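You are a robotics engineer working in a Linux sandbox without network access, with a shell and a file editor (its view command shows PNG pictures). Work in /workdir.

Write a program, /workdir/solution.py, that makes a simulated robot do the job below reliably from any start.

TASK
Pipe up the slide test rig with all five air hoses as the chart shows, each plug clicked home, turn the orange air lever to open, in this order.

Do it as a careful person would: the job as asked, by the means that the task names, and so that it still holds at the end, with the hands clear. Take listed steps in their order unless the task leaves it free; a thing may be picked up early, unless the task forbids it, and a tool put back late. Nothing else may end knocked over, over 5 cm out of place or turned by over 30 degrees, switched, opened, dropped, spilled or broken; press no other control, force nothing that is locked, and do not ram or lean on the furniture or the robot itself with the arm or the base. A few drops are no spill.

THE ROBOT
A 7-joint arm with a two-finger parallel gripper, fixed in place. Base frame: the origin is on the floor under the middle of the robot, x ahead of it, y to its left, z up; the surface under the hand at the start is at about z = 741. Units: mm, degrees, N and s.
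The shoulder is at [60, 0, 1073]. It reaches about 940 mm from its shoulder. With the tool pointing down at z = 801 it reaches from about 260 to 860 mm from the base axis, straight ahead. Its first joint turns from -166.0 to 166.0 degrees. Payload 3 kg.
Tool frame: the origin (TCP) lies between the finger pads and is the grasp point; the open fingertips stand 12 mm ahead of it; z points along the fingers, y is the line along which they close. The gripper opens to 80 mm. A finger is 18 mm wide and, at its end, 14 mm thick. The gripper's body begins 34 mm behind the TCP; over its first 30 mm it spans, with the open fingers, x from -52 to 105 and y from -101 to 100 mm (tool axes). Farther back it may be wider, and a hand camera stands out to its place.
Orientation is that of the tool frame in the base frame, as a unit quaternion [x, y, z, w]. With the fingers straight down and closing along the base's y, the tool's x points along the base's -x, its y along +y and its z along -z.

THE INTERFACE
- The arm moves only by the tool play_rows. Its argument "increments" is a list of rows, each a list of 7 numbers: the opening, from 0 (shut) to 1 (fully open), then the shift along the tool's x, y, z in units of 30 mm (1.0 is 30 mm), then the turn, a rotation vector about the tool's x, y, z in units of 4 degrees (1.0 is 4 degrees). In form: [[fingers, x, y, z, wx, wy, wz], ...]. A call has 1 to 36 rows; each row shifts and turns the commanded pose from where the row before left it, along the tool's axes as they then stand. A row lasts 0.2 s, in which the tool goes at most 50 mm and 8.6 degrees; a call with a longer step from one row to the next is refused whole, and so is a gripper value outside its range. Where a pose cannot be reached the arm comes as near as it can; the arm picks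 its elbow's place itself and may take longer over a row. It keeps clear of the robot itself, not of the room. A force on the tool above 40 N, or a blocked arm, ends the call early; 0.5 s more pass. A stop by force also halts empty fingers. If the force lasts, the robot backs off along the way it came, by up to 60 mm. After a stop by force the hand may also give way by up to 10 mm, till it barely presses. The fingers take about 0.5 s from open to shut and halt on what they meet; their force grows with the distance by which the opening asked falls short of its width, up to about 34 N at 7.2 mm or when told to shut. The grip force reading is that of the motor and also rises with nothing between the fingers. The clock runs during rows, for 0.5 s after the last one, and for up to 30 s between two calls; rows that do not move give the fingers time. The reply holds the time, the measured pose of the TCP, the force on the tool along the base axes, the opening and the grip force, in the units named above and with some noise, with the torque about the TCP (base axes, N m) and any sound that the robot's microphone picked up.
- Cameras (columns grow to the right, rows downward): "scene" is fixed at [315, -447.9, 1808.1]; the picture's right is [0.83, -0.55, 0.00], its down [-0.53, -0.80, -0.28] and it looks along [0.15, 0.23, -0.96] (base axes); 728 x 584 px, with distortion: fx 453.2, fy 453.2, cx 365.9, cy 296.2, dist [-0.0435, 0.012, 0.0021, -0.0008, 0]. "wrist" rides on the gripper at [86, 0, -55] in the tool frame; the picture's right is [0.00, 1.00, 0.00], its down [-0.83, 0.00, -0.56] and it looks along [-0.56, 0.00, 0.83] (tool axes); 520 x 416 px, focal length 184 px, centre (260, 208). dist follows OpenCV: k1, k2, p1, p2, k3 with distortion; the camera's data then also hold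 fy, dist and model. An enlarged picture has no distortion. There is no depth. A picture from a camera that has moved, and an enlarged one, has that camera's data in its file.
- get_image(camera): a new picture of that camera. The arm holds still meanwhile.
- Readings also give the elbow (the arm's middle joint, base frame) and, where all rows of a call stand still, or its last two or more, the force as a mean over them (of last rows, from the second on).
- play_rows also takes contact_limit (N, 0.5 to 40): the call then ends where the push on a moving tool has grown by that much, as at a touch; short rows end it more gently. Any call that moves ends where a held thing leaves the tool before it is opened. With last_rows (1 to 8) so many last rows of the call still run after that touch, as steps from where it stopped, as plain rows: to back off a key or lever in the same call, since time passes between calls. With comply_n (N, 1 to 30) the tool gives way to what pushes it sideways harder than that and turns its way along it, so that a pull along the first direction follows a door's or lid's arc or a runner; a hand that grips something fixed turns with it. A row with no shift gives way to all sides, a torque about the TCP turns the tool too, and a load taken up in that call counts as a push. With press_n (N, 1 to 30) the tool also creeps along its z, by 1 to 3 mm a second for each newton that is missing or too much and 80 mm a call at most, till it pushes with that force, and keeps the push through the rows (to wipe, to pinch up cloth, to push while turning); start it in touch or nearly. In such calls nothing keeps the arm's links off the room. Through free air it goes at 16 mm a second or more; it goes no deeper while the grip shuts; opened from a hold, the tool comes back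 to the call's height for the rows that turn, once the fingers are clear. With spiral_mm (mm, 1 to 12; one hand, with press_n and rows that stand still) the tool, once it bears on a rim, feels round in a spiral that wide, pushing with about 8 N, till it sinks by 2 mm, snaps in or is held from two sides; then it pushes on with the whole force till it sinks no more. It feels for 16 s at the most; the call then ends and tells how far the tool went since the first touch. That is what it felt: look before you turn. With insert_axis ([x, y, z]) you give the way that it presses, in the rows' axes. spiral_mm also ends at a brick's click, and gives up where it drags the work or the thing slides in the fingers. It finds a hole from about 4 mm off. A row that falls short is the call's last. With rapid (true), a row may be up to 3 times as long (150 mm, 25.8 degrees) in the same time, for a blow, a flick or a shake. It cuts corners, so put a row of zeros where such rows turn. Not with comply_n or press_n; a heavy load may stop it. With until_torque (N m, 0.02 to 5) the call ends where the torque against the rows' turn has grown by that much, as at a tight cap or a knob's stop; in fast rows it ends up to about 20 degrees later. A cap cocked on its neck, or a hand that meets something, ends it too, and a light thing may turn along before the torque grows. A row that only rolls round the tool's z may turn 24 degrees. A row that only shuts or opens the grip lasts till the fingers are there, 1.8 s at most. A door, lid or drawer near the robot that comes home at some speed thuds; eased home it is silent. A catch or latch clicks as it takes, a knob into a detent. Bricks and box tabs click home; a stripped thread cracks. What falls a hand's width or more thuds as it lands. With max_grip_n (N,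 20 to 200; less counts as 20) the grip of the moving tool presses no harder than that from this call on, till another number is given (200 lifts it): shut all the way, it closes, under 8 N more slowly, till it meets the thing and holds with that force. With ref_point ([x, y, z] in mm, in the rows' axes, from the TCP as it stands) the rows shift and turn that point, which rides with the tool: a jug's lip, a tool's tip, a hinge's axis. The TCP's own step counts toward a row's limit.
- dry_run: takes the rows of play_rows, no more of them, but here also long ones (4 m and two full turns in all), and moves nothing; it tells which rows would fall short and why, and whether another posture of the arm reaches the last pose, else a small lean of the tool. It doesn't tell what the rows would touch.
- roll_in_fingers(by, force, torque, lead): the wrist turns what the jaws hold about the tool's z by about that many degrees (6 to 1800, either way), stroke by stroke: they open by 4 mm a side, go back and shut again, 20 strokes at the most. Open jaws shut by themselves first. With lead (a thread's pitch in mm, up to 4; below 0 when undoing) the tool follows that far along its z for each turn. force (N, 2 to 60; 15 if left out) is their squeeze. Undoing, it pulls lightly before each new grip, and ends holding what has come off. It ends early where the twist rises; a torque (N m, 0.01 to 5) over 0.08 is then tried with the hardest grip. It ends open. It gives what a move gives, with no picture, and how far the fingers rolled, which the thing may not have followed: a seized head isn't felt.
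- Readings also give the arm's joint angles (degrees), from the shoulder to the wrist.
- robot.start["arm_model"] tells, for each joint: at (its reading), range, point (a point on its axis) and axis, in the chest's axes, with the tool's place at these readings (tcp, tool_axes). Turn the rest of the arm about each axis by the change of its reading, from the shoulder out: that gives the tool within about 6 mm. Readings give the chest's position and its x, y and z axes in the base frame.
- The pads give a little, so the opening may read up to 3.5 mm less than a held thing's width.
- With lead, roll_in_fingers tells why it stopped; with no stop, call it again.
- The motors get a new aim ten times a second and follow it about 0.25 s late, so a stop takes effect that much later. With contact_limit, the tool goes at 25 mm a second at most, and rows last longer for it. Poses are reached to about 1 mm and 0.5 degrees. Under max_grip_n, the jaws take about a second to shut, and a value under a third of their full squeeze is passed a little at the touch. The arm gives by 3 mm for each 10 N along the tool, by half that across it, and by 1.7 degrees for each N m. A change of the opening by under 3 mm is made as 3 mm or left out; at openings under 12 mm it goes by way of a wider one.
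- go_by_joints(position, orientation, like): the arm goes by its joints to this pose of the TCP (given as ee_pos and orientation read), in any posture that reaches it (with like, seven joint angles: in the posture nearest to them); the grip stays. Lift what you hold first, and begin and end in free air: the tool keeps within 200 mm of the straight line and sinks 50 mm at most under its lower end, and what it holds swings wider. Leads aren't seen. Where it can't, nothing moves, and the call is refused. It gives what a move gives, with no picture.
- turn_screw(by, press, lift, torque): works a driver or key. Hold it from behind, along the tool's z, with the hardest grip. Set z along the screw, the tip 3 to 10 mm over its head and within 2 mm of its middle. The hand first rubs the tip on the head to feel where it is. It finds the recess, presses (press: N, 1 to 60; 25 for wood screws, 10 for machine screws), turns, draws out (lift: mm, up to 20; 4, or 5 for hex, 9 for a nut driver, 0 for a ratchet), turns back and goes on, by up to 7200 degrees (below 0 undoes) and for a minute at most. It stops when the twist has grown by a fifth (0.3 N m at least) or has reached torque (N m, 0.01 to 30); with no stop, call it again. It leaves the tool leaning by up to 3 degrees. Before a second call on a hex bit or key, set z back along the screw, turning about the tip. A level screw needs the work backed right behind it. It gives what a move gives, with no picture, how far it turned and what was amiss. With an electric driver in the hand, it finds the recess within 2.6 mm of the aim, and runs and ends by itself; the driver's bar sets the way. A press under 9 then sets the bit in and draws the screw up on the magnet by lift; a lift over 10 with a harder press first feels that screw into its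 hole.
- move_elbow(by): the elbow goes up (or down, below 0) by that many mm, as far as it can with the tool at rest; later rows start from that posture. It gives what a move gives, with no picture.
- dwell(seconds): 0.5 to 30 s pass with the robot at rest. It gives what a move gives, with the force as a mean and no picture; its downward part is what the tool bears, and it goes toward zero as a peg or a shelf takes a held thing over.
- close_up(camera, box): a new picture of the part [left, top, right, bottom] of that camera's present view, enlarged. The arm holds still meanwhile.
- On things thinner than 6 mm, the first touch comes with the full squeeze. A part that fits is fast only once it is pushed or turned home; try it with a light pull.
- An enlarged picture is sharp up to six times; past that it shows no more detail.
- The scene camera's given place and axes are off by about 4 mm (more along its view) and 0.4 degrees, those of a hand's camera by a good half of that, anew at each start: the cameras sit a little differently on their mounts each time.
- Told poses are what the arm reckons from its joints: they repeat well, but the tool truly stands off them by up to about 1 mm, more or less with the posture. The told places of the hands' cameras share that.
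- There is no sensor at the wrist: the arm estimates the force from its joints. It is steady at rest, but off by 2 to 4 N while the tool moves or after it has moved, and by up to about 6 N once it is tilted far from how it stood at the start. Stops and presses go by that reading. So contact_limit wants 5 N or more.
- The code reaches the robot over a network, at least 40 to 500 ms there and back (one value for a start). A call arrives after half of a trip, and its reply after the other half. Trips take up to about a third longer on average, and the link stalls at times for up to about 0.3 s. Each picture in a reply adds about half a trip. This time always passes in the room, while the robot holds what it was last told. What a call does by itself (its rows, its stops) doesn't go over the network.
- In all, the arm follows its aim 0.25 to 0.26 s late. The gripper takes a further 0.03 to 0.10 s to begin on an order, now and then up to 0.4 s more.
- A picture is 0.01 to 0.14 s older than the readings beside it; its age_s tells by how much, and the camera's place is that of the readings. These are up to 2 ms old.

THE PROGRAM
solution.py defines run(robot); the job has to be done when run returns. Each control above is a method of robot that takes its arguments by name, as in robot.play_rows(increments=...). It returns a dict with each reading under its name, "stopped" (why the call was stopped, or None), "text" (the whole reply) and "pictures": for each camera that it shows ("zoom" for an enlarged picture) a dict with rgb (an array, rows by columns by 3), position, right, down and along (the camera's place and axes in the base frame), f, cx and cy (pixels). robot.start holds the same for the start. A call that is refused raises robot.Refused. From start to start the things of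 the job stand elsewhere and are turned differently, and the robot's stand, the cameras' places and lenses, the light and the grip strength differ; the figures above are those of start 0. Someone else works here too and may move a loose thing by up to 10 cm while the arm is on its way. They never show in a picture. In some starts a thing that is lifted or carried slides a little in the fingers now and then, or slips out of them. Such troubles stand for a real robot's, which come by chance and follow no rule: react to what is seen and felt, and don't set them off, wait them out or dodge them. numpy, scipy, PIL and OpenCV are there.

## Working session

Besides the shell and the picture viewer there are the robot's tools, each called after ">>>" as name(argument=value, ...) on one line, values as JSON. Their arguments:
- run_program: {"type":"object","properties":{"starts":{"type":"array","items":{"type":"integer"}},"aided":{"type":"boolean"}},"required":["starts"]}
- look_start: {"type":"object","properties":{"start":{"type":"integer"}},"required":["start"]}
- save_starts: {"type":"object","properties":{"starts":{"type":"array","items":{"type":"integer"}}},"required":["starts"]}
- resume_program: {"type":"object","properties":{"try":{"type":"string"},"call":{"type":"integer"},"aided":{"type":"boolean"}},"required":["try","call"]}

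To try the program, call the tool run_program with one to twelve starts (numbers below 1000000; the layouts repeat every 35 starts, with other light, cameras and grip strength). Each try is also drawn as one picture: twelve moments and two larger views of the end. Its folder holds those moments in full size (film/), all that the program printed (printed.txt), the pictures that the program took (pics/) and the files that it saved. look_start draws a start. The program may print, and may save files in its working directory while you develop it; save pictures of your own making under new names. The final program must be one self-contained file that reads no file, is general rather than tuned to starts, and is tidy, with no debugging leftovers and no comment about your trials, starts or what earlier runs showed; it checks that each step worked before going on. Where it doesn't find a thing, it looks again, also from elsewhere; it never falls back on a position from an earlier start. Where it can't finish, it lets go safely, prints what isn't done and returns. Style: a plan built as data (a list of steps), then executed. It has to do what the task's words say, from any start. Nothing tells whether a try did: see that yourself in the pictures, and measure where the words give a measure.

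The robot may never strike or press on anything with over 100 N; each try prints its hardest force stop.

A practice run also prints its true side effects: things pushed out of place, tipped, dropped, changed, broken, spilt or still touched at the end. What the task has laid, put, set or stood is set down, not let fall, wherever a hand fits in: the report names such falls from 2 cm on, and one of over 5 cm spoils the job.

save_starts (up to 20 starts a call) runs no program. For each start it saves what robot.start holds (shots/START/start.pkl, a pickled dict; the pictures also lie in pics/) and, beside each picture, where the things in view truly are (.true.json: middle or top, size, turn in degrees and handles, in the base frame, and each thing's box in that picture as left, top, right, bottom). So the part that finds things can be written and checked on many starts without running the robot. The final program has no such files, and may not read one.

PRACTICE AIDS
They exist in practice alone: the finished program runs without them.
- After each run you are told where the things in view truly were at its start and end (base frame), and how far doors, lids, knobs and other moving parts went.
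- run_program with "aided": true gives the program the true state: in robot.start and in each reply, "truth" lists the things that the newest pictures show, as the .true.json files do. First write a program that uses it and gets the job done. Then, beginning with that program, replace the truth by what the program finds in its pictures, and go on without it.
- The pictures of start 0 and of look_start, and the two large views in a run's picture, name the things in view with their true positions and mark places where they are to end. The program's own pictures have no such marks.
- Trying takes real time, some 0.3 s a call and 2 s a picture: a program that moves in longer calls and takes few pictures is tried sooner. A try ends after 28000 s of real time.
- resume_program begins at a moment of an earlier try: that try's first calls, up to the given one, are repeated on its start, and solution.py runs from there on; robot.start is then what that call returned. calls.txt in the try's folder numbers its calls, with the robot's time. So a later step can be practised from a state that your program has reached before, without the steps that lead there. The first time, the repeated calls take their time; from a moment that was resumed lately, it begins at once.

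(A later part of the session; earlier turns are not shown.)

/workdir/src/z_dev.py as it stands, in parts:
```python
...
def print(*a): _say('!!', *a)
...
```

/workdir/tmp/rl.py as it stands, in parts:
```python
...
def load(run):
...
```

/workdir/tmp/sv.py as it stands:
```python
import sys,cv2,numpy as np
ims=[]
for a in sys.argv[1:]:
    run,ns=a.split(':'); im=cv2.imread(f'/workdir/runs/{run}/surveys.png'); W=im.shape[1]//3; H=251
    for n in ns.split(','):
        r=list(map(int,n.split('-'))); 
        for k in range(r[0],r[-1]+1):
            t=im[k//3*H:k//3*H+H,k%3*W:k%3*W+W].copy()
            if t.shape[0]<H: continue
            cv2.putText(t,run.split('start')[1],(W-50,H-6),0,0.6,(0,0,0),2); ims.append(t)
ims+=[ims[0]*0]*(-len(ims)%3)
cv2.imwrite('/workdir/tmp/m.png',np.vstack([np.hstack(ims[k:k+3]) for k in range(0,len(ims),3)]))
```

View /workdir/tmp/m.png

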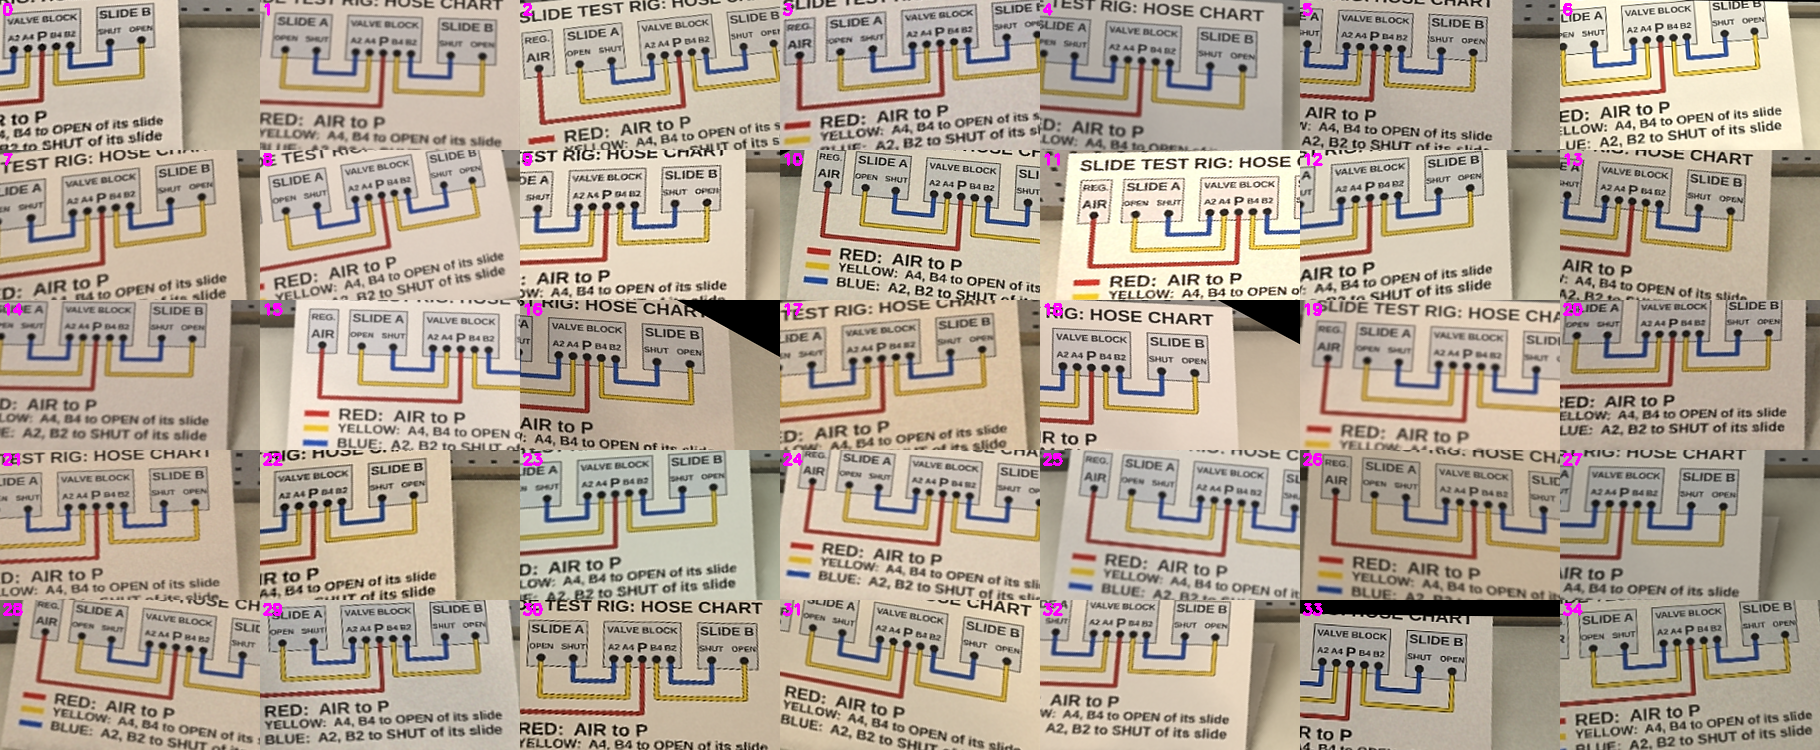

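>>> run_program(starts=[35,37,38,40,41,45,49,55,57,59,60,61], aided=true)

```text
start 35: the program ran to its end; ended at 393 s after 268 calls; force stops 0; side effects: none; picture: runs/039_start35/film.png
truly, at the start (base frame, mm): red air hose middle [273.0, -316.0, 725.0]; red hose plug middle [312.0, -485.0, 748.0], turned -155.0 degrees; red hose plug middle [354.0, -469.0, 748.0], turned -159.0 degrees; yellow air hose middle [383.0, 83.0, 744.0]; yellow hose plug middle [415.0, -51.0, 748.0], turned -157.0 degrees; yellow hose plug middle [455.0, -35.0, 748.0], turned -157.0 degrees; blue air hose middle [548.0, 109.0, 744.0]; blue hose plug middle [505.0, 14.0, 748.0], turned 167.0 degrees; blue hose plug middle [548.0, 5.0, 748.0], turned 167.0 degrees; yellow air hose middle [477.0, -522.0, 745.0]; yellow hose plug middle [434.0, -391.0, 748.0], turned 9.0 degrees; yellow hose plug middle [477.0, -384.0, 748.0], turned 9.0 degrees; blue air hose middle [523.0, -586.0, 745.0]; blue hose plug middle [486.0, -490.0, 748.0], turned 8.0 degrees; blue hose plug middle [529.0, -484.0, 748.0], turned 8.0 degrees; orange air lever middle [636.0, 4.0, 836.0], turned to 0.0 degrees (shut 0.0, open 90.0)
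truly, at the end (base frame, mm): red air hose middle [499.0, -116.0, 767.0]; red hose plug middle [597.0, -310.0, 782.0], turned -95.0 degrees; red hose plug middle [597.0, 40.0, 782.0], turned -90.0 degrees; yellow air hose middle [474.0, -158.0, 757.0]; yellow hose plug middle [596.0, -275.0, 783.0], turned -90.0 degrees; yellow hose plug middle [596.0, -60.0, 783.0], turned -90.0 degrees; blue air hose middle [511.0, -181.0, 771.0]; blue hose plug middle [597.0, -240.0, 783.0], turned -97.0 degrees; blue hose plug middle [596.0, -140.0, 783.0], turned -91.0 degrees; yellow air hose middle [534.0, -461.0, 768.0]; yellow hose plug middle [597.0, -345.0, 782.0], turned -90.0 degrees; yellow hose plug middle [597.0, -560.0, 782.0], turned -90.0 degrees; blue air hose middle [532.0, -459.0, 767.0]; blue hose plug middle [597.0, -480.0, 783.0], turned -89.0 degrees; blue hose plug middle [597.0, -380.0, 782.0], turned -91.0 degrees; orange air lever middle [600.0, 40.0, 836.0], turned to 90.0 degrees (shut 0.0, open 90.0)
truly, parts that move: orange air lever turns from 0 (shut) to 90 (open) degrees: 0 at the start, 0 to 90 on the way, 90 at the end
PAIRS OK [393s c268] !! done | surveys 15 tugs 3 setbacks 0 pops 0 lay 0 hang 0 stray 0

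start 37: the program ran to its end; ended at 484 s after 274 calls; force stops 0; side effects: none; picture: runs/039_start37/film.png
truly, at the start (base frame, mm): red air hose middle [481.0, 242.0, 744.0]; red hose plug middle [576.0, 114.0, 748.0], turned -164.0 degrees; red hose plug middle [619.0, 126.0, 748.0], turned -164.0 degrees; yellow air hose middle [393.0, 408.0, 744.0]; yellow hose plug middle [520.0, 356.0, 748.0], turned -103.0 degrees; yellow hose plug middle [530.0, 398.0, 748.0], turned -103.0 degrees; blue air hose middle [351.0, 551.0, 745.0]; blue hose plug middle [431.0, 485.0, 748.0], turned -117.0 degrees; blue hose plug middle [451.0, 524.0, 748.0], turned -117.0 degrees; yellow air hose middle [649.0, 202.0, 744.0]; yellow hose plug middle [577.0, 322.0, 748.0], turned 14.0 degrees; yellow hose plug middle [619.0, 332.0, 748.0], turned 14.0 degrees; blue air hose middle [760.0, 202.0, 745.0]; blue hose plug middle [663.0, 238.0, 748.0], turned 57.0 degrees; blue hose plug middle [687.0, 275.0, 748.0], turned 57.0 degrees; orange air lever middle [447.0, 664.0, 836.0], turned to 0.0 degrees (shut 0.0, open 90.0)
truly, at the end (base frame, mm): red air hose middle [430.0, 428.0, 752.0]; red hose plug middle [641.0, 415.0, 783.0], turned -44.0 degrees; red hose plug middle [394.0, 662.0, 782.0], turned -45.0 degrees; yellow air hose middle [460.0, 433.0, 757.0]; yellow hose plug middle [616.0, 440.0, 782.0], turned -45.0 degrees; yellow hose plug middle [464.0, 592.0, 782.0], turned -45.0 degrees; blue air hose middle [483.0, 437.0, 762.0]; blue hose plug middle [592.0, 464.0, 782.0], turned -45.0 degrees; blue hose plug middle [521.0, 535.0, 782.0], turned -45.0 degrees; yellow air hose middle [649.0, 294.0, 761.0]; yellow hose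 plug middle [666.0, 390.0, 782.0], turned -45.0 degrees; yellow hose plug middle [817.0, 238.0, 782.0], turned -47.0 degrees; blue air hose middle [666.0, 273.0, 781.0]; blue hose plug middle [691.0, 365.0, 782.0], turned -45.0 degrees; blue hose plug middle [761.0, 294.0, 782.0], turned -45.0 degrees; orange air lever middle [396.0, 664.0, 836.0], turned to 90.0 degrees (shut 0.0, open 90.0)
truly, parts that move: orange air lever turns from 0 (shut) to 90 (open) degrees: 0 at the start, 0 to 90 on the way, 90 at the end
PAIRS OK [484s c274] !! done | surveys 16 tugs 3 setbacks 1 pops 0 lay 0 hang 0 stray 0

start 38: the program ran to its end; ended at 551 s after 334 calls; force stops 0; side effects: none; picture: runs/039_start38/film.png
truly, at the start (base frame, mm): red air hose middle [294.0, 281.0, 744.0]; red hose plug middle [383.0, 151.0, 748.0], turned -167.0 degrees; red hose plug middle [426.0, 160.0, 748.0], turned -167.0 degrees; yellow air hose middle [252.0, 409.0, 744.0]; yellow hose plug middle [368.0, 334.0, 748.0], turned -114.0 degrees; yellow hose plug middle [385.0, 374.0, 748.0], turned -114.0 degrees; blue air hose middle [239.0, 594.0, 744.0]; blue hose plug middle [299.0, 509.0, 748.0], turned -133.0 degrees; blue hose plug middle [328.0, 541.0, 748.0], turned -132.0 degrees; yellow air hose middle [548.0, 123.0, 744.0]; yellow hose plug middle [457.0, 227.0, 748.0], turned 32.0 degrees; yellow hose plug middle [495.0, 250.0, 748.0], turned 32.0 degrees; blue air hose middle [669.0, 73.0, 745.0]; blue hose plug middle [626.0, 166.0, 748.0], turned 12.0 degrees; blue hose plug middle [668.0, 176.0, 748.0], turned 12.0 degrees; orange air lever middle [377.0, 594.0, 836.0], turned to 0.0 degrees (shut 0.0, open 90.0)
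truly, at the end (base frame, mm): red air hose middle [344.0, 366.0, 754.0]; red hose plug middle [571.0, 344.0, 782.0], turned -44.0 degrees; red hose plug middle [323.0, 592.0, 782.0], turned -45.0 degrees; yellow air hose middle [380.0, 363.0, 756.0]; yellow hose plug middle [546.0, 369.0, 782.0], turned -45.0 degrees; yellow hose plug middle [394.0, 521.0, 782.0], turned -45.0 degrees; blue air hose middle [414.0, 382.0, 769.0]; blue hose plug middle [450.0, 464.0, 782.0], turned 134.0 degrees; blue hose plug middle [521.0, 394.0, 782.0], turned -44.0 degrees; yellow air hose middle [592.0, 171.0, 761.0]; yellow hose plug middle [595.0, 319.0, 782.0], turned -45.0 degrees; yellow hose plug middle [747.0, 167.0, 782.0], turned -45.0 degrees; blue air hose middle [583.0, 199.0, 765.0]; blue hose plug middle [620.0, 295.0, 783.0], turned -45.0 degrees; blue hose plug middle [690.0, 224.0, 783.0], turned -46.0 degrees; orange air lever middle [325.0, 594.0, 836.0], turned to 90.0 degrees (shut 0.0, open 90.0)
truly, parts that move: orange air lever turns from 0 (shut) to 90 (open) degrees: 0 at the start, 0 to 90 on the way, 90 at the end
PAIRS OK [551s c334] !! done | surveys 20 tugs 5 setbacks 2 pops 0 lay 2 hang 0 stray 0

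start 40: the program ran to its end; ended at 470 s after 305 calls; force stops 0; side effects: none; picture: runs/039_start40/film.png
truly, at the start (base frame, mm): red air hose middle [424.0, 277.0, 745.0]; red hose plug middle [496.0, 112.0, 748.0], turned -144.0 degrees; red hose plug middle [531.0, 139.0, 748.0], turned -145.0 degrees; yellow air hose middle [404.0, 404.0, 746.0]; yellow hose plug middle [496.0, 299.0, 748.0], turned -126.0 degrees; yellow hose plug middle [520.0, 333.0, 748.0], turned -126.0 degrees; blue air hose middle [330.0, 534.0, 744.0]; blue hose plug middle [399.0, 456.0, 748.0], turned -127.0 degrees; blue hose plug middle [425.0, 491.0, 748.0], turned -127.0 degrees; yellow air hose middle [764.0, 89.0, 748.0]; yellow hose plug middle [640.0, 141.0, 748.0], turned 60.0 degrees; yellow hose plug middle [662.0, 179.0, 748.0], turned 60.0 degrees; blue air hose middle [788.0, 38.0, 745.0]; blue hose plug middle [733.0, 125.0, 748.0], turned 19.0 degrees; blue hose plug middle [774.0, 140.0, 748.0], turned 19.0 degrees; orange air lever middle [483.0, 558.0, 836.0], turned to 0.0 degrees (shut 0.0, open 90.0)
truly, at the end (base frame, mm): red air hose middle [447.0, 379.0, 759.0]; red hose plug middle [677.0, 309.0, 782.0], turned -45.0 degrees; red hose plug middle [429.0, 556.0, 782.0], turned 136.0 degrees; yellow air hose middle [478.0, 353.0, 756.0]; yellow hose plug middle [652.0, 334.0, 782.0], turned -45.0 degrees; yellow hose plug middle [500.0, 485.0, 782.0], turned -44.0 degrees; blue air hose middle [539.0, 320.0, 761.0]; blue hose plug middle [556.0, 429.0, 782.0], turned 135.0 degrees; blue hose plug middle [627.0, 358.0, 782.0], turned 134.0 degrees; yellow air hose middle [718.0, 128.0, 757.0]; yellow hose plug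 middle [701.0, 284.0, 782.0], turned -45.0 degrees; yellow hose plug middle [853.0, 132.0, 782.0], turned -45.0 degrees; blue air hose middle [694.0, 216.0, 773.0]; blue hose plug middle [726.0, 259.0, 782.0], turned -45.0 degrees; blue hose plug middle [797.0, 189.0, 782.0], turned -45.0 degrees; orange air lever middle [431.0, 558.0, 836.0], turned to 90.0 degrees (shut 0.0, open 90.0)
truly, parts that move: orange air lever turns from 0 (shut) to 90 (open) degrees: 0 at the start, 0 to 90 on the way, 90 at the end
PAIRS OK [470s c305] !! done | surveys 17 tugs 4 setbacks 0 pops 0 lay 1 hang 0 stray 0

start 41: the program ran to its end; ended at 491 s after 320 calls; force stops 0; side effects: none; picture: runs/039_start41/film.png
truly, at the start (base frame, mm): red air hose middle [288.0, -57.0, 739.0]; red hose plug middle [324.0, -231.0, 748.0], turned -159.0 degrees; red hose plug middle [365.0, -215.0, 748.0], turned -159.0 degrees; yellow air hose middle [390.0, 15.0, 744.0]; yellow hose plug middle [441.0, -113.0, 748.0], turned -149.0 degrees; yellow hose plug middle [479.0, -90.0, 748.0], turned -149.0 degrees; blue air hose middle [482.0, 107.0, 745.0]; blue hose plug middle [474.0, 4.0, 748.0], turned -172.0 degrees; blue hose plug middle [518.0, 10.0, 748.0], turned -172.0 degrees; yellow air hose middle [473.0, -380.0, 744.0]; yellow hose plug middle [456.0, -243.0, 748.0], turned -2.0 degrees; yellow hose plug middle [500.0, -244.0, 748.0], turned -2.0 degrees; blue air hose middle [526.0, -474.0, 745.0]; blue hose plug middle [510.0, -372.0, 748.0], turned -4.0 degrees; blue hose plug middle [554.0, -375.0, 748.0], turned -4.0 degrees; orange air lever middle [636.0, 104.0, 836.0], turned to 0.0 degrees (shut 0.0, open 90.0)
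truly, at the end (base frame, mm): red air hose middle [445.0, -36.0, 755.0]; red hose plug middle [597.0, -210.0, 783.0], turned -91.0 degrees; red hose plug middle [597.0, 140.0, 782.0], turned -90.0 degrees; yellow air hose middle [473.0, -67.0, 757.0]; yellow hose plug middle [597.0, -175.0, 782.0], turned -90.0 degrees; yellow hose plug middle [597.0, 40.0, 782.0], turned -90.0 degrees; blue air hose middle [501.0, -86.0, 761.0]; blue hose plug middle [597.0, -140.0, 782.0], turned -90.0 degrees; blue hose plug middle [597.0, -40.0, 783.0], turned -90.0 degrees; yellow air hose middle [505.0, -366.0, 756.0]; yellow hose plug middle [597.0, -245.0, 782.0], turned -90.0 degrees; yellow hose plug middle [597.0, -460.0, 782.0], turned -90.0 degrees; blue air hose middle [539.0, -295.0, 765.0]; blue hose plug middle [597.0, -280.0, 782.0], turned -95.0 degrees; blue hose plug middle [597.0, -380.0, 782.0], turned 90.0 degrees; orange air lever middle [600.0, 140.0, 836.0], turned to 90.0 degrees (shut 0.0, open 90.0)
truly, parts that move: orange air lever turns from 0 (shut) to 90 (open) degrees: 0 at the start, 0 to 90 on the way, 90 at the end
PAIRS OK [490s c320] !! done | surveys 18 tugs 4 setbacks 1 pops 0 lay 1 hang 0 stray 0

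start 45: the program ran to its end; ended at 430 s after 298 calls; force stops 0; side effects: none; picture: runs/039_start45/film.png
truly, at the start (base frame, mm): red air hose middle [364.0, -172.0, 744.0]; red hose plug middle [390.0, -348.0, 748.0], turned -164.0 degrees; red hose plug middle [433.0, -336.0, 748.0], turned -164.0 degrees; yellow air hose middle [422.0, -34.0, 744.0]; yellow hose plug middle [450.0, -169.0, 748.0], turned -159.0 degrees; yellow hose plug middle [491.0, -153.0, 748.0], turned -159.0 degrees; blue air hose middle [572.0, 79.0, 744.0]; blue hose plug middle [516.0, 1.0, 748.0], turned 142.0 degrees; blue hose plug middle [550.0, -26.0, 748.0], turned 142.0 degrees; yellow air hose middle [455.0, -364.0, 747.0]; yellow hose plug middle [475.0, -244.0, 748.0], turned 7.0 degrees; yellow hose plug middle [518.0, -239.0, 748.0], turned 7.0 degrees; blue air hose middle [576.0, -406.0, 744.0]; blue hose plug middle [525.0, -325.0, 748.0], turned 33.0 degrees; blue hose plug middle [561.0, -302.0, 748.0], turned 33.0 degrees; orange air lever middle [636.0, 104.0, 836.0], turned to 0.0 degrees (shut 0.0, open 90.0)
truly, at the end (base frame, mm): red air hose middle [455.0, -41.0, 753.0]; red hose plug middle [597.0, -210.0, 782.0], turned -90.0 degrees; red hose plug middle [597.0, 140.0, 782.0], turned -90.0 degrees; yellow air hose middle [481.0, -67.0, 756.0]; yellow hose plug middle [597.0, -175.0, 782.0], turned -90.0 degrees; yellow hose plug middle [597.0, 40.0, 782.0], turned -90.0 degrees; blue air hose middle [505.0, -77.0, 763.0]; blue hose plug middle [597.0, -140.0, 782.0], turned -90.0 degrees; blue hose plug middle [597.0, -40.0, 783.0], turned -90.0 degrees; yellow air hose middle [558.0, -348.0, 782.0]; yellow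 hose plug middle [597.0, -245.0, 782.0], turned -90.0 degrees; yellow hose plug middle [595.0, -459.0, 783.0], turned -94.0 degrees; blue air hose middle [508.0, -342.0, 775.0]; blue hose plug middle [596.0, -380.0, 783.0], turned -102.0 degrees; blue hose plug middle [596.0, -280.0, 783.0], turned 99.0 degrees; orange air lever middle [600.0, 140.0, 836.0], turned to 90.0 degrees (shut 0.0, open 90.0)
truly, parts that move: orange air lever turns from 0 (shut) to 90 (open) degrees: 0 at the start, 0 to 90 on the way, 90 at the end
PAIRS OK [430s c298] !! done | surveys 17 tugs 5 setbacks 1 pops 0 lay 0 hang 0 stray 0

start 49: the program ran to its end; ended at 342 s after 228 calls; force stops 0; side effects: none; picture: runs/039_start49/film.png
truly, at the start (base frame, mm): red air hose middle [377.0, 193.0, 744.0]; red hose plug middle [452.0, 53.0, 748.0], turned -173.0 degrees; red hose plug middle [496.0, 58.0, 748.0], turned -173.0 degrees; yellow air hose middle [415.0, 326.0, 744.0]; yellow hose plug middle [515.0, 230.0, 748.0], turned -125.0 degrees; yellow hose plug middle [540.0, 266.0, 748.0], turned -125.0 degrees; blue air hose middle [277.0, 460.0, 745.0]; blue hose plug middle [374.0, 425.0, 748.0], turned -98.0 degrees; blue hose plug middle [380.0, 468.0, 748.0], turned -98.0 degrees; yellow air hose middle [612.0, 63.0, 745.0]; yellow hose plug middle [495.0, 140.0, 748.0], turned 41.0 degrees; yellow hose plug middle [528.0, 168.0, 748.0], turned 41.0 degrees; blue air hose middle [662.0, -21.0, 745.0]; blue hose plug middle [583.0, 45.0, 748.0], turned 38.0 degrees; blue hose plug middle [617.0, 72.0, 748.0], turned 38.0 degrees; orange air lever middle [447.0, 523.0, 836.0], turned to 0.0 degrees (shut 0.0, open 90.0)
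truly, at the end (base frame, mm): red air hose middle [425.0, 286.0, 755.0]; red hose plug middle [641.0, 273.0, 783.0], turned -45.0 degrees; red hose plug middle [394.0, 521.0, 782.0], turned -45.0 degrees; yellow air hose middle [462.0, 309.0, 757.0]; yellow hose plug middle [616.0, 298.0, 783.0], turned -45.0 degrees; yellow hose plug middle [464.0, 450.0, 782.0], turned -45.0 degrees; blue air hose middle [475.0, 318.0, 770.0]; blue hose plug middle [592.0, 323.0, 782.0], turned -44.0 degrees; blue hose plug middle [521.0, 393.0, 783.0], turned -44.0 degrees; yellow air hose middle [680.0, 99.0, 761.0]; yellow hose plug middle [666.0, 248.0, 783.0], turned -46.0 degrees; yellow hose plug middle [818.0, 96.0, 783.0], turned -45.0 degrees; blue air hose middle [669.0, 112.0, 764.0]; blue hose plug middle [691.0, 224.0, 782.0], turned -45.0 degrees; blue hose plug middle [761.0, 153.0, 783.0], turned -45.0 degrees; orange air lever middle [396.0, 523.0, 836.0], turned to 90.0 degrees (shut 0.0, open 90.0)
truly, parts that move: orange air lever turns from 0 (shut) to 90 (open) degrees: 0 at the start, 0 to 90 on the way, 90 at the end
PAIRS OK [342s c228] !! done | surveys 13 tugs 0 setbacks 0 pops 0 lay 1 hang 0 stray 0

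start 55: the program ran to its end; ended at 451 s after 298 calls; force stops 0; side effects: none; picture: runs/039_start55/film.png
truly, at the start (base frame, mm): red air hose middle [400.0, 278.0, 744.0]; red hose plug middle [520.0, 147.0, 748.0], turned -130.0 degrees; red hose plug middle [549.0, 181.0, 748.0], turned -130.0 degrees; yellow air hose middle [483.0, 347.0, 744.0]; yellow hose plug middle [578.0, 264.0, 748.0], turned -141.0 degrees; yellow hose plug middle [612.0, 292.0, 748.0], turned -141.0 degrees; blue air hose middle [421.0, 535.0, 744.0]; blue hose plug middle [445.0, 443.0, 748.0], turned -168.0 degrees; blue hose plug middle [488.0, 452.0, 748.0], turned -168.0 degrees; yellow air hose middle [726.0, 48.0, 744.0]; yellow hose plug middle [606.0, 115.0, 748.0], turned 52.0 degrees; yellow hose plug middle [633.0, 150.0, 748.0], turned 52.0 degrees; blue air hose middle [811.0, 95.0, 744.0]; blue hose plug middle [713.0, 127.0, 748.0], turned 60.0 degrees; blue hose plug middle [735.0, 165.0, 748.0], turned 60.0 degrees; orange air lever middle [483.0, 558.0, 836.0], turned to 0.0 degrees (shut 0.0, open 90.0)
truly, at the end (base frame, mm): red air hose middle [460.0, 344.0, 757.0]; red hose plug middle [676.0, 309.0, 782.0], turned -45.0 degrees; red hose plug middle [429.0, 556.0, 782.0], turned -45.0 degrees; yellow air hose middle [473.0, 347.0, 756.0]; yellow hose plug middle [652.0, 333.0, 783.0], turned -46.0 degrees; yellow hose plug middle [500.0, 486.0, 782.0], turned -45.0 degrees; blue air hose middle [514.0, 352.0, 768.0]; blue hose plug middle [627.0, 358.0, 783.0], turned -44.0 degrees; blue hose plug middle [556.0, 429.0, 782.0], turned -45.0 degrees; yellow air hose middle [687.0, 171.0, 759.0]; yellow hose plug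 middle [701.0, 284.0, 782.0], turned -45.0 degrees; yellow hose plug middle [852.0, 132.0, 782.0], turned -48.0 degrees; blue air hose middle [712.0, 149.0, 771.0]; blue hose plug middle [726.0, 259.0, 782.0], turned -44.0 degrees; blue hose plug middle [797.0, 188.0, 783.0], turned -51.0 degrees; orange air lever middle [431.0, 558.0, 836.0], turned to 90.0 degrees (shut 0.0, open 90.0)
truly, parts that move: orange air lever turns from 0 (shut) to 90 (open) degrees: 0 at the start, 0 to 90 on the way, 90 at the end
PAIRS OK [451s c298] !! done | surveys 16 tugs 4 setbacks 1 pops 0 lay 0 hang 1 stray 0

start 57: the program ran to its end; ended at 545 s after 285 calls; force stops 0; side effects: none; picture: runs/039_start57/film.png
truly, at the start (base frame, mm): red air hose middle [275.0, 387.0, 744.0]; red hose plug middle [403.0, 264.0, 748.0], turned -127.0 degrees; red hose plug middle [430.0, 299.0, 748.0], turned -127.0 degrees; yellow air hose middle [309.0, 437.0, 745.0]; yellow hose plug middle [421.0, 365.0, 748.0], turned -124.0 degrees; yellow hose plug middle [445.0, 402.0, 748.0], turned -124.0 degrees; blue air hose middle [228.0, 585.0, 745.0]; blue hose plug middle [290.0, 503.0, 748.0], turned -130.0 degrees; blue hose plug middle [319.0, 537.0, 748.0], turned -131.0 degrees; yellow air hose middle [585.0, 128.0, 744.0]; yellow hose plug middle [493.0, 204.0, 748.0], turned 71.0 degrees; yellow hose plug middle [507.0, 245.0, 748.0], turned 71.0 degrees; blue air hose middle [691.0, 153.0, 744.0]; blue hose plug middle [591.0, 178.0, 748.0], turned 64.0 degrees; blue hose plug middle [610.0, 218.0, 748.0], turned 64.0 degrees; orange air lever middle [341.0, 629.0, 836.0], turned to 0.0 degrees (shut 0.0, open 90.0)
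truly, at the end (base frame, mm): red air hose middle [321.0, 410.0, 757.0]; red hose plug middle [535.0, 379.0, 783.0], turned -45.0 degrees; red hose plug middle [288.0, 627.0, 782.0], turned -45.0 degrees; yellow air hose middle [344.0, 415.0, 767.0]; yellow hose plug middle [510.0, 404.0, 782.0], turned -45.0 degrees; yellow hose plug middle [358.0, 556.0, 783.0], turned -52.0 degrees; blue air hose middle [375.0, 405.0, 764.0]; blue hose plug middle [485.0, 429.0, 783.0], turned -45.0 degrees; blue hose plug middle [415.0, 500.0, 782.0], turned -45.0 degrees; yellow air hose middle [550.0, 206.0, 760.0]; yellow hose plug middle [560.0, 355.0, 782.0], turned -45.0 degrees; yellow hose plug middle [712.0, 203.0, 782.0], turned -45.0 degrees; blue air hose middle [558.0, 222.0, 762.0]; blue hose plug middle [585.0, 330.0, 782.0], turned -45.0 degrees; blue hose plug middle [655.0, 259.0, 782.0], turned -45.0 degrees; orange air lever middle [290.0, 629.0, 836.0], turned to 90.0 degrees (shut 0.0, open 90.0)
truly, parts that move: orange air lever turns from 0 (shut) to 90 (open) degrees: 0 at the start, 0 to 90 on the way, 90 at the end
PAIRS OK [544s c285] !! done | surveys 16 tugs 3 setbacks 0 pops 0 lay 1 hang 0 stray 0

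start 59: the program ran to its end; ended at 770 s after 521 calls; force stops 0; side effects: none; picture: runs/039_start59/film.png
truly, at the start (base frame, mm): red air hose middle [443.0, 189.0, 744.0]; red hose plug middle [489.0, 17.0, 748.0], turned -158.0 degrees; red hose plug middle [530.0, 34.0, 748.0], turned -158.0 degrees; yellow air hose middle [423.0, 370.0, 744.0]; yellow hose plug middle [504.0, 258.0, 748.0], turned -135.0 degrees; yellow hose plug middle [535.0, 289.0, 748.0], turned -135.0 degrees; blue air hose middle [390.0, 478.0, 745.0]; blue hose plug middle [412.0, 381.0, 748.0], turned -162.0 degrees; blue hose plug middle [454.0, 394.0, 748.0], turned -162.0 degrees; yellow air hose middle [526.0, 74.0, 744.0]; yellow hose plug middle [449.0, 189.0, 748.0], turned 25.0 degrees; yellow hose plug middle [488.0, 207.0, 748.0], turned 25.0 degrees; blue air hose middle [672.0, 183.0, 744.0]; blue hose plug middle [581.0, 231.0, 748.0], turned 50.0 degrees; blue hose plug middle [610.0, 265.0, 747.0], turned 50.0 degrees; orange air lever middle [412.0, 558.0, 836.0], turned to 0.0 degrees (shut 0.0, open 90.0)
truly, at the end (base frame, mm): red air hose middle [400.0, 347.0, 754.0]; red hose plug middle [606.0, 309.0, 782.0], turned -45.0 degrees; red hose plug middle [358.0, 556.0, 782.0], turned -45.0 degrees; yellow air hose middle [647.0, 115.0, 754.0]; yellow hose plug middle [783.0, 132.0, 782.0], turned -44.0 degrees; yellow hose plug middle [631.0, 283.0, 782.0], turned -43.0 degrees; blue air hose middle [608.0, 192.0, 765.0]; blue hose plug middle [725.0, 189.0, 782.0], turned -46.0 degrees; blue hose plug middle [655.0, 260.0, 782.0], turned -47.0 degrees; yellow air hose middle [429.0, 320.0, 765.0]; yellow hose plug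 middle [429.0, 485.0, 782.0], turned 138.0 degrees; yellow hose plug middle [581.0, 333.0, 783.0], turned 136.0 degrees; blue air hose middle [449.0, 375.0, 779.0]; blue hose plug middle [555.0, 359.0, 782.0], turned 131.0 degrees; blue hose plug middle [485.0, 429.0, 782.0], turned -49.0 degrees; orange air lever middle [360.0, 558.0, 836.0], turned to 90.0 degrees (shut 0.0, open 90.0)
truly, parts that move: orange air lever turns from 0 (shut) to 90 (open) degrees: 0 at the start, 0 to 90 on the way, 90 at the end
PAIRS OK [770s c521] !! done | surveys 30 tugs 15 setbacks 2 pops 2 lay 0 hang 0 stray 0

start 60: the program ran to its end; ended at 525 s after 341 calls; force stops 0; side effects: none; picture: runs/039_start60/film.png
truly, at the start (base frame, mm): red air hose middle [424.0, 277.0, 744.0]; red hose plug middle [520.0, 127.0, 748.0], turned -140.0 degrees; red hose plug middle [554.0, 156.0, 748.0], turned -140.0 degrees; yellow air hose middle [420.0, 549.0, 744.0]; yellow hose plug middle [451.0, 415.0, 748.0], turned -158.0 degrees; yellow hose plug middle [491.0, 431.0, 748.0], turned -158.0 degrees; blue air hose middle [350.0, 655.0, 745.0]; blue hose plug middle [368.0, 539.0, 748.0], turned -159.0 degrees; blue hose plug middle [406.0, 588.0, 748.0], turned -174.0 degrees; yellow air hose middle [692.0, 210.0, 744.0]; yellow hose plug middle [555.0, 227.0, 748.0], turned 74.0 degrees; yellow hose plug middle [567.0, 269.0, 748.0], turned 75.0 degrees; blue air hose middle [698.0, 271.0, 745.0]; blue hose plug middle [599.0, 301.0, 748.0], turned 61.0 degrees; blue hose plug middle [621.0, 339.0, 748.0], turned 61.0 degrees; orange air lever middle [447.0, 664.0, 836.0], turned to 0.0 degrees (shut 0.0, open 90.0)
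truly, at the end (base frame, mm): red air hose middle [422.0, 439.0, 755.0]; red hose plug middle [641.0, 415.0, 783.0], turned -46.0 degrees; red hose plug middle [394.0, 662.0, 782.0], turned -45.0 degrees; yellow air hose middle [452.0, 495.0, 757.0]; yellow hose plug middle [616.0, 440.0, 782.0], turned -47.0 degrees; yellow hose plug middle [464.0, 592.0, 782.0], turned -46.0 degrees; blue air hose middle [474.0, 459.0, 763.0]; blue hose plug middle [592.0, 464.0, 782.0], turned -45.0 degrees; blue hose plug middle [521.0, 535.0, 782.0], turned -45.0 degrees; yellow air hose middle [738.0, 237.0, 758.0]; yellow hose plug middle [666.0, 389.0, 782.0], turned -42.0 degrees; yellow hose plug middle [818.0, 238.0, 782.0], turned -45.0 degrees; blue air hose middle [675.0, 260.0, 760.0]; blue hose plug middle [691.0, 365.0, 782.0], turned -45.0 degrees; blue hose plug middle [761.0, 295.0, 782.0], turned -45.0 degrees; orange air lever middle [396.0, 664.0, 836.0], turned to 90.0 degrees (shut 0.0, open 90.0)
truly, parts that move: orange air lever turns from 0 (shut) to 90 (open) degrees: 0 at the start, 0 to 90 on the way, 90 at the end
PAIRS OK [524s c341] !! done | surveys 20 tugs 7 setbacks 2 pops 0 lay 0 hang 0 stray 0

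start 61: the program ran to its end; ended at 584 s after 351 calls; force stops 0; side effects: none; picture: runs/039_start61/film.png
truly, at the start (base frame, mm): red air hose middle [449.0, 122.0, 669.0]; red hose plug middle [573.0, 74.0, 748.0], turned -95.0 degrees; red hose plug middle [581.0, 117.0, 749.0], turned -91.0 degrees; yellow air hose middle [440.0, 521.0, 745.0]; yellow hose plug middle [462.0, 385.0, 748.0], turned -160.0 degrees; yellow hose plug middle [502.0, 399.0, 748.0], turned -162.0 degrees; blue air hose middle [403.0, 543.0, 746.0]; blue hose plug middle [467.0, 459.0, 749.0], turned -135.0 degrees; blue hose plug middle [493.0, 498.0, 749.0], turned -137.0 degrees; yellow air hose middle [657.0, 228.0, 744.0]; yellow hose plug middle [554.0, 319.0, 748.0], turned 39.0 degrees; yellow hose plug middle [588.0, 347.0, 748.0], turned 39.0 degrees; blue air hose middle [802.0, 205.0, 744.0]; blue hose plug middle [707.0, 229.0, 748.0], turned 73.0 degrees; blue hose plug middle [720.0, 271.0, 748.0], turned 73.0 degrees; orange air lever middle [483.0, 629.0, 836.0], turned to 0.0 degrees (shut 0.0, open 90.0)
truly, at the end (base frame, mm): red air hose middle [447.0, 397.0, 755.0]; red hose plug middle [677.0, 379.0, 782.0], turned -45.0 degrees; red hose plug middle [429.0, 627.0, 781.0], turned -39.0 degrees; yellow air hose middle [473.0, 457.0, 759.0]; yellow hose plug middle [652.0, 404.0, 782.0], turned -46.0 degrees; yellow hose plug middle [499.0, 557.0, 782.0], turned -45.0 degrees; blue air hose middle [539.0, 401.0, 767.0]; blue hose plug middle [556.0, 500.0, 783.0], turned 133.0 degrees; blue hose plug middle [627.0, 429.0, 782.0], turned 134.0 degrees; yellow air hose middle [743.0, 223.0, 769.0]; yellow hose plug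 middle [701.0, 355.0, 782.0], turned -45.0 degrees; yellow hose plug middle [853.0, 203.0, 782.0], turned -44.0 degrees; blue air hose middle [697.0, 224.0, 764.0]; blue hose plug middle [726.0, 330.0, 783.0], turned -44.0 degrees; blue hose plug middle [797.0, 259.0, 782.0], turned -45.0 degrees; orange air lever middle [431.0, 629.0, 836.0], turned to 90.0 degrees (shut 0.0, open 90.0)
truly, parts that move: orange air lever turns from 0 (shut) to 90 (open) degrees: 0 at the start, 0 to 90 on the way, 90 at the end
PAIRS OK [584s c351] !! done | surveys 20 tugs 7 setbacks 1 pops 0 lay 0 hang 0 stray 0
```

```bash
cd /workdir && python3 tmp/sv.py 039_start59:0-23 && cp tmp/m.png tmp/m1.png; grep -h "survey" runs/039_start61/log.txt | sed -E 's/.*(survey [0-9]+).* r:/\1 /' | tr '\n' ' '; echo; grep "pop\|!!" runs/039_start59/log.txt | cut -c1-150; python3 tmp/sv.py 039_start61:0,8,16-19
```

```text
survey 0 (-303 -143 -50),(-266 -119 -47) survey 1 (-266 -118 -46),(-303 -143 -50) survey 2 (-266 -118 -47),(-303 -143 -50) survey 3 (-267 -118 -46),(-303 -143 -49) survey 4 (-303 -143 -50),(-266 -119 -47) survey 5 (-266 -118 -45),(-303 -143 -50) survey 6 (-266 -118 -47),(-303 -143 -50) survey 7 (-303 -143 -50),(-266 -118 -45) survey 8 (-266 -118 -46),(-303 -143 -51) survey 9 (-303 -143 -49),(-266 -118 -45) survey 10 (-266 -119 -46),(-303 -143 -51) survey 11 (-266 -118 -46),(-303 -143 -50) survey 12 (-266 -118 -47),(-303 -142 -50) survey 13 (-303 -143 -49),(-266 -119 -45) survey 14 (-266 -118 -46),(-303 -143 -49) survey 15 (-266 -118 -47),(-303 -143 -50) survey 16 (-306 -146 -31),(-307 -59 -29) survey 17 AIR(-13),(-335 -128 -78) survey 18 AIR(-13),P(-13) survey 19 AIR(-13),P(-13) 
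[126s c85]     play_rows None ['heard: pop'] F [0.5, -0.5, 0.3]
[231s c155] !! connect yellow A4 OPEN A: there is no room for the jaws
[415s c277] !! connect blue B2 SHUT B: there is no room for the jaws
[509s c344]     play_rows None ['heard: pop'] F [0.2, 0.1, 0.3]
[770s c521] !! All five hoses are plugged in and the air lever is open.
```

View /workdir/tmp/m1.png

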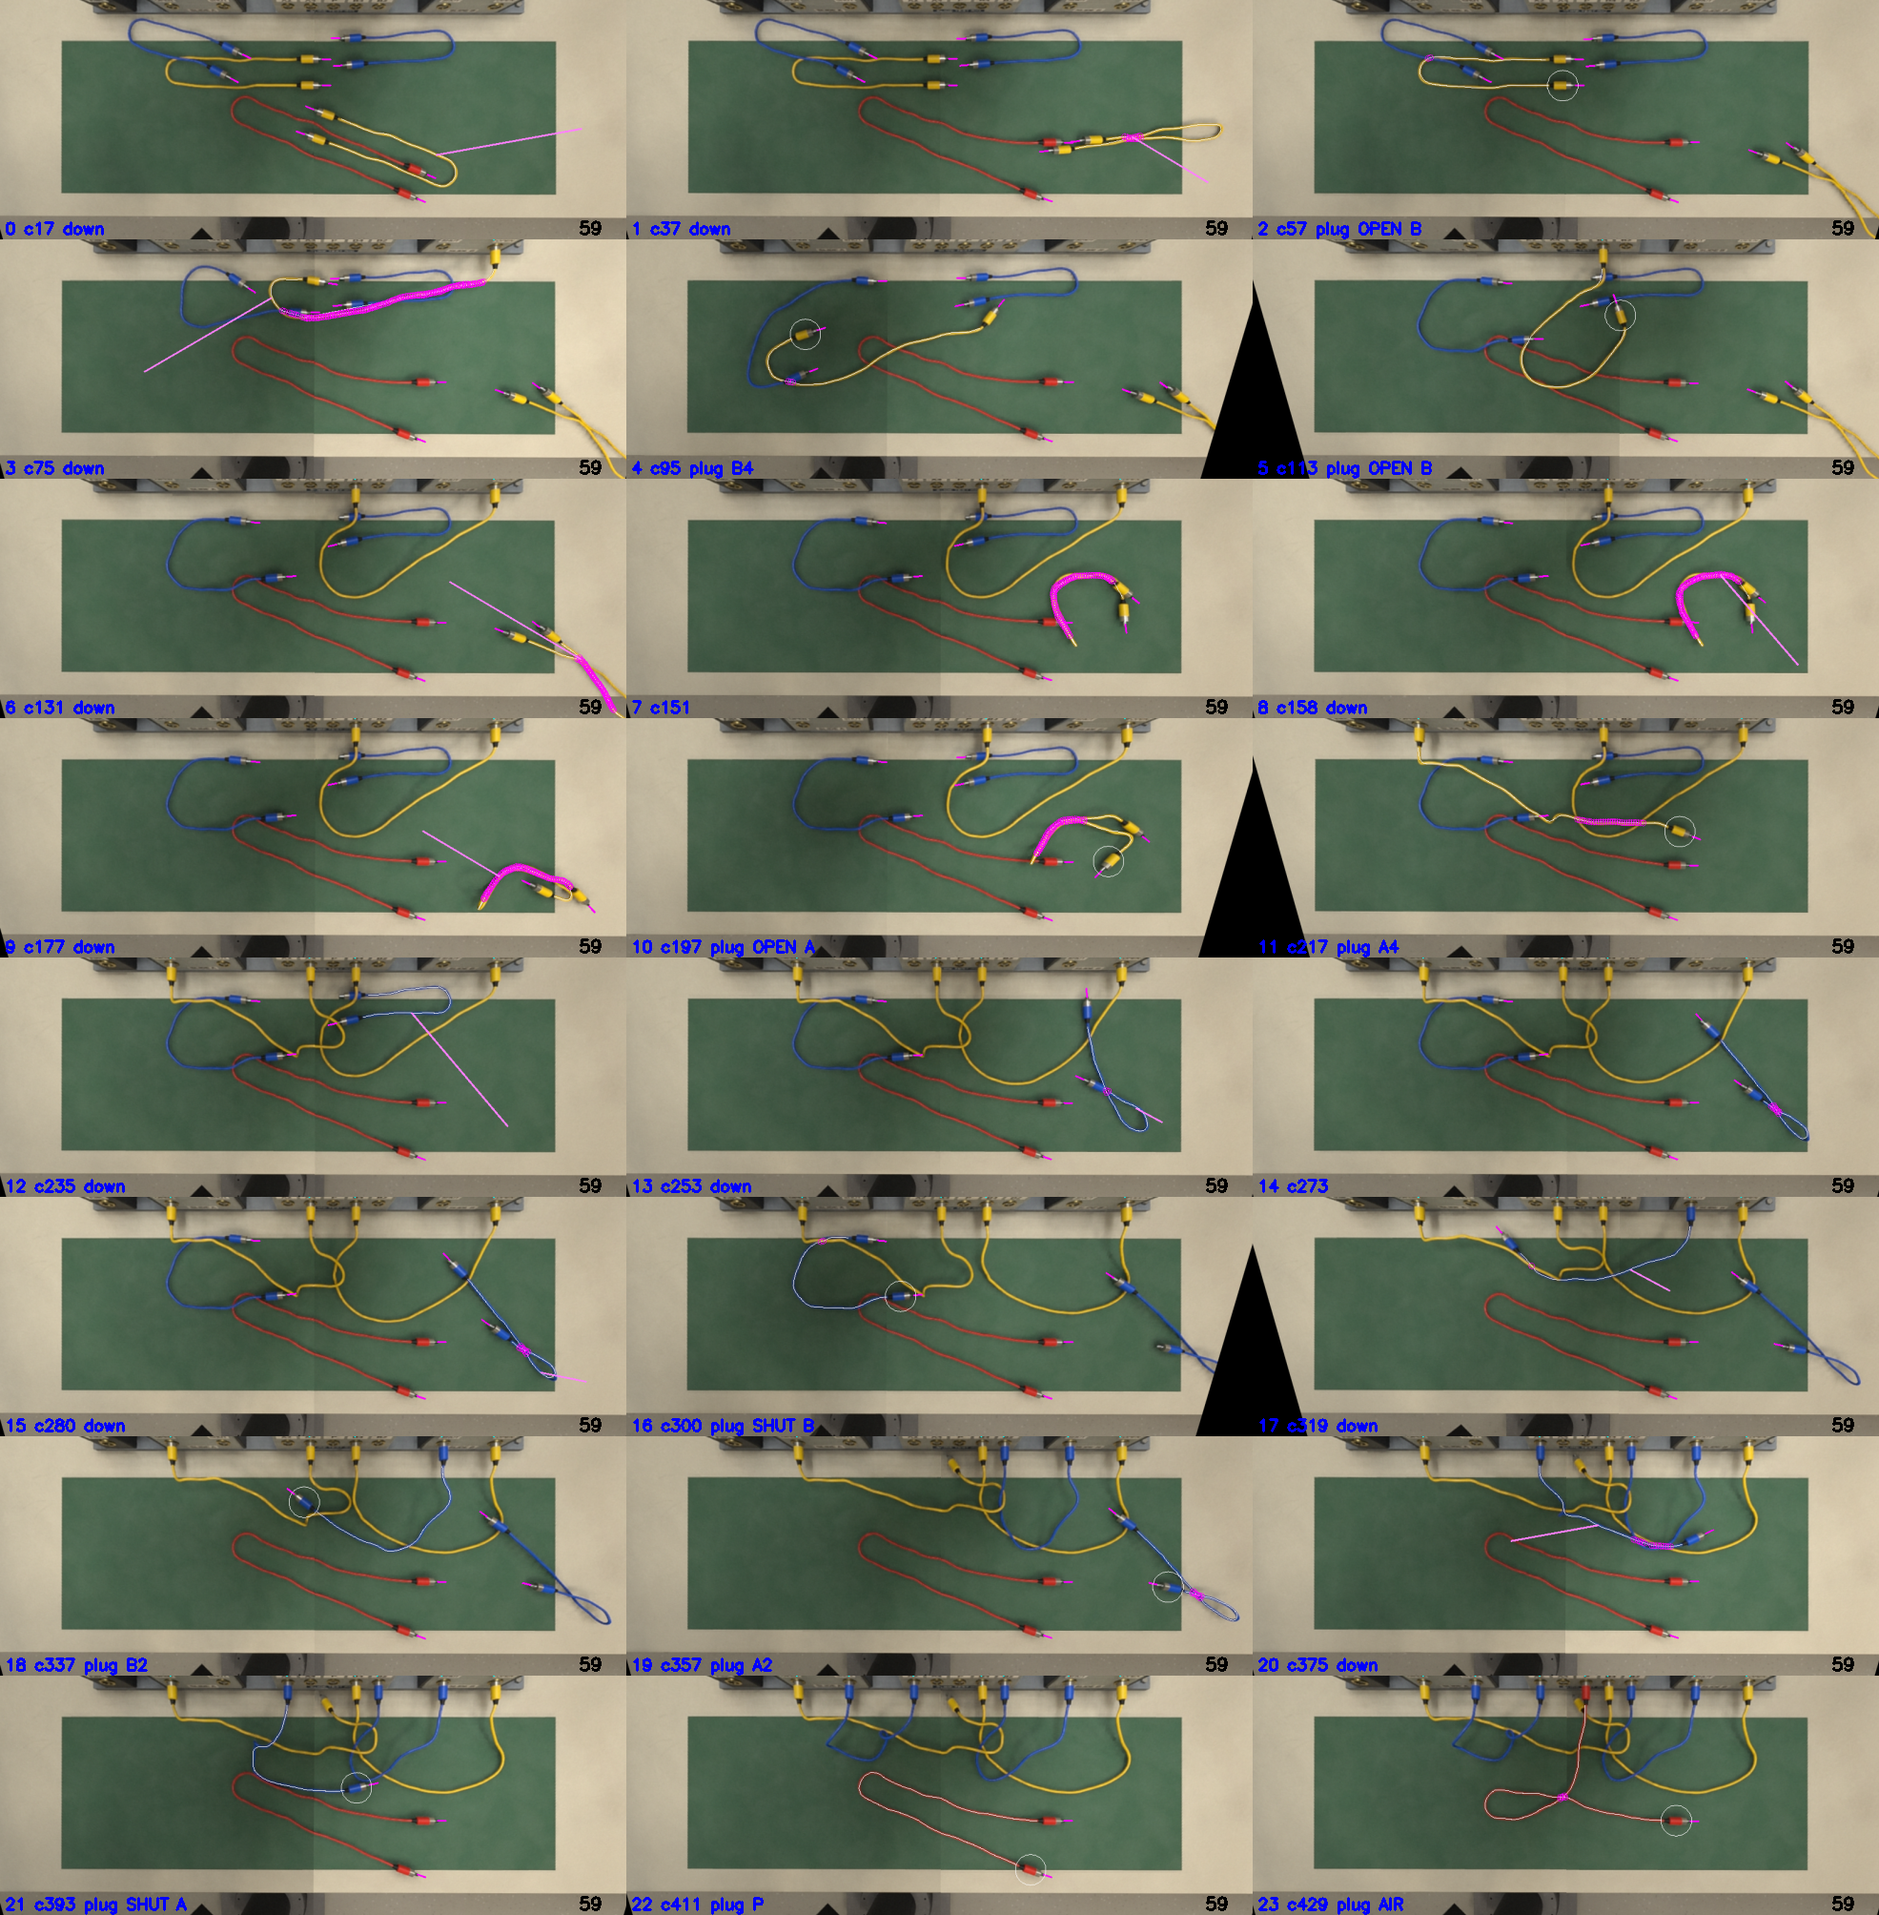

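View /workdir/tmp/m.png

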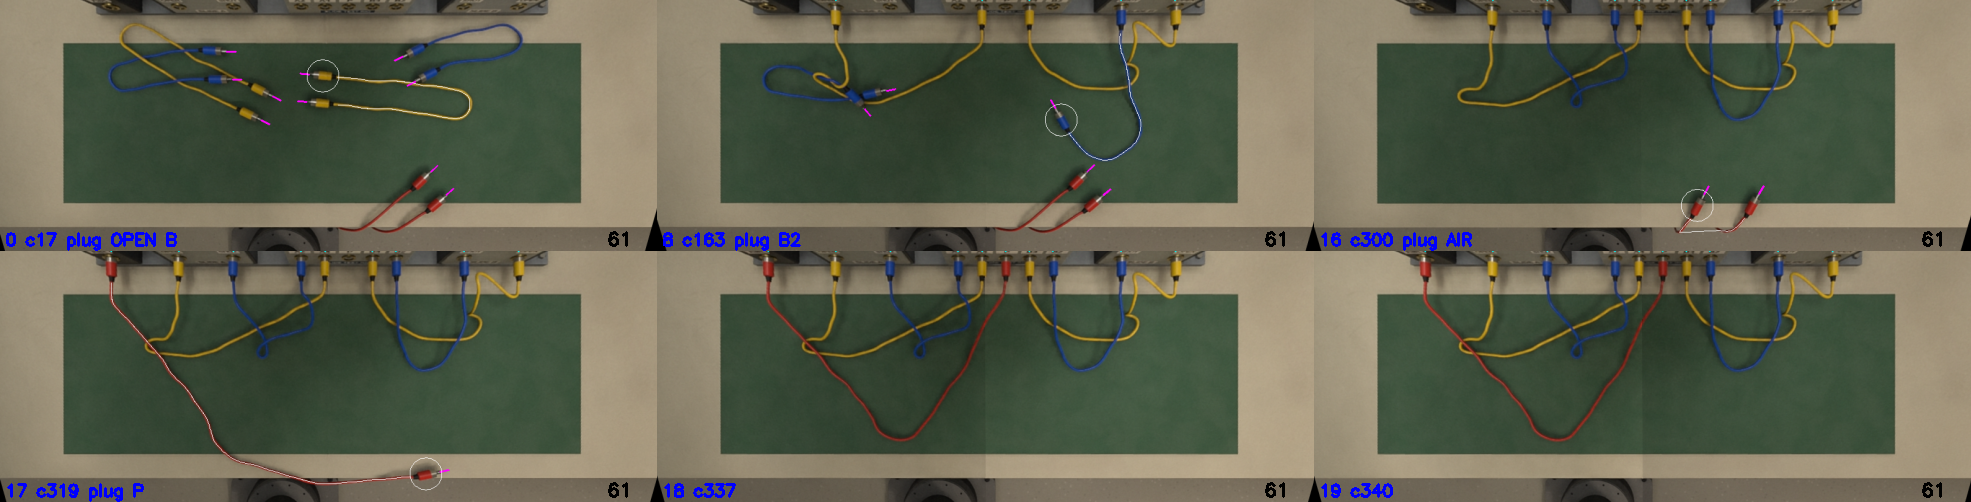

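```bash
cd /workdir && python3 - <<'EOF'
import json
for s in (0,24,26,10):
    t=json.load(open(f'shots/{s}/pics/000_scene.true.json'))['things']
    print(s,[(x['name'][0],[round(v) for v in x['centre']]) for x in t if 'air hose' in x['name']])
EOF
ls shots | tr '\n' ' '
```

```text
0 [('r', [273, -316, 725]), ('y', [383, 83, 744]), ('b', [548, 109, 744]), ('y', [477, -522, 745]), ('b', [523, -586, 745])]
24 [('r', [443, 189, 744]), ('y', [423, 370, 744]), ('b', [390, 478, 745]), ('y', [526, 74, 744]), ('b', [672, 183, 744])]
26 [('r', [449, 122, 669]), ('y', [440, 521, 745]), ('b', [403, 543, 746]), ('y', [657, 228, 744]), ('b', [802, 205, 744])]
10 [('r', [364, -172, 744]), ('y', [422, -34, 744]), ('b', [572, 79, 744]), ('y', [455, -364, 747]), ('b', [576, -406, 744])]
0 1 10 11 12 13 14 15 16 17 18 19 2 20 21 22 23 24 25 26 27 28 29 3 30 31 32 33 34 4 5 6 7 8 9 
```

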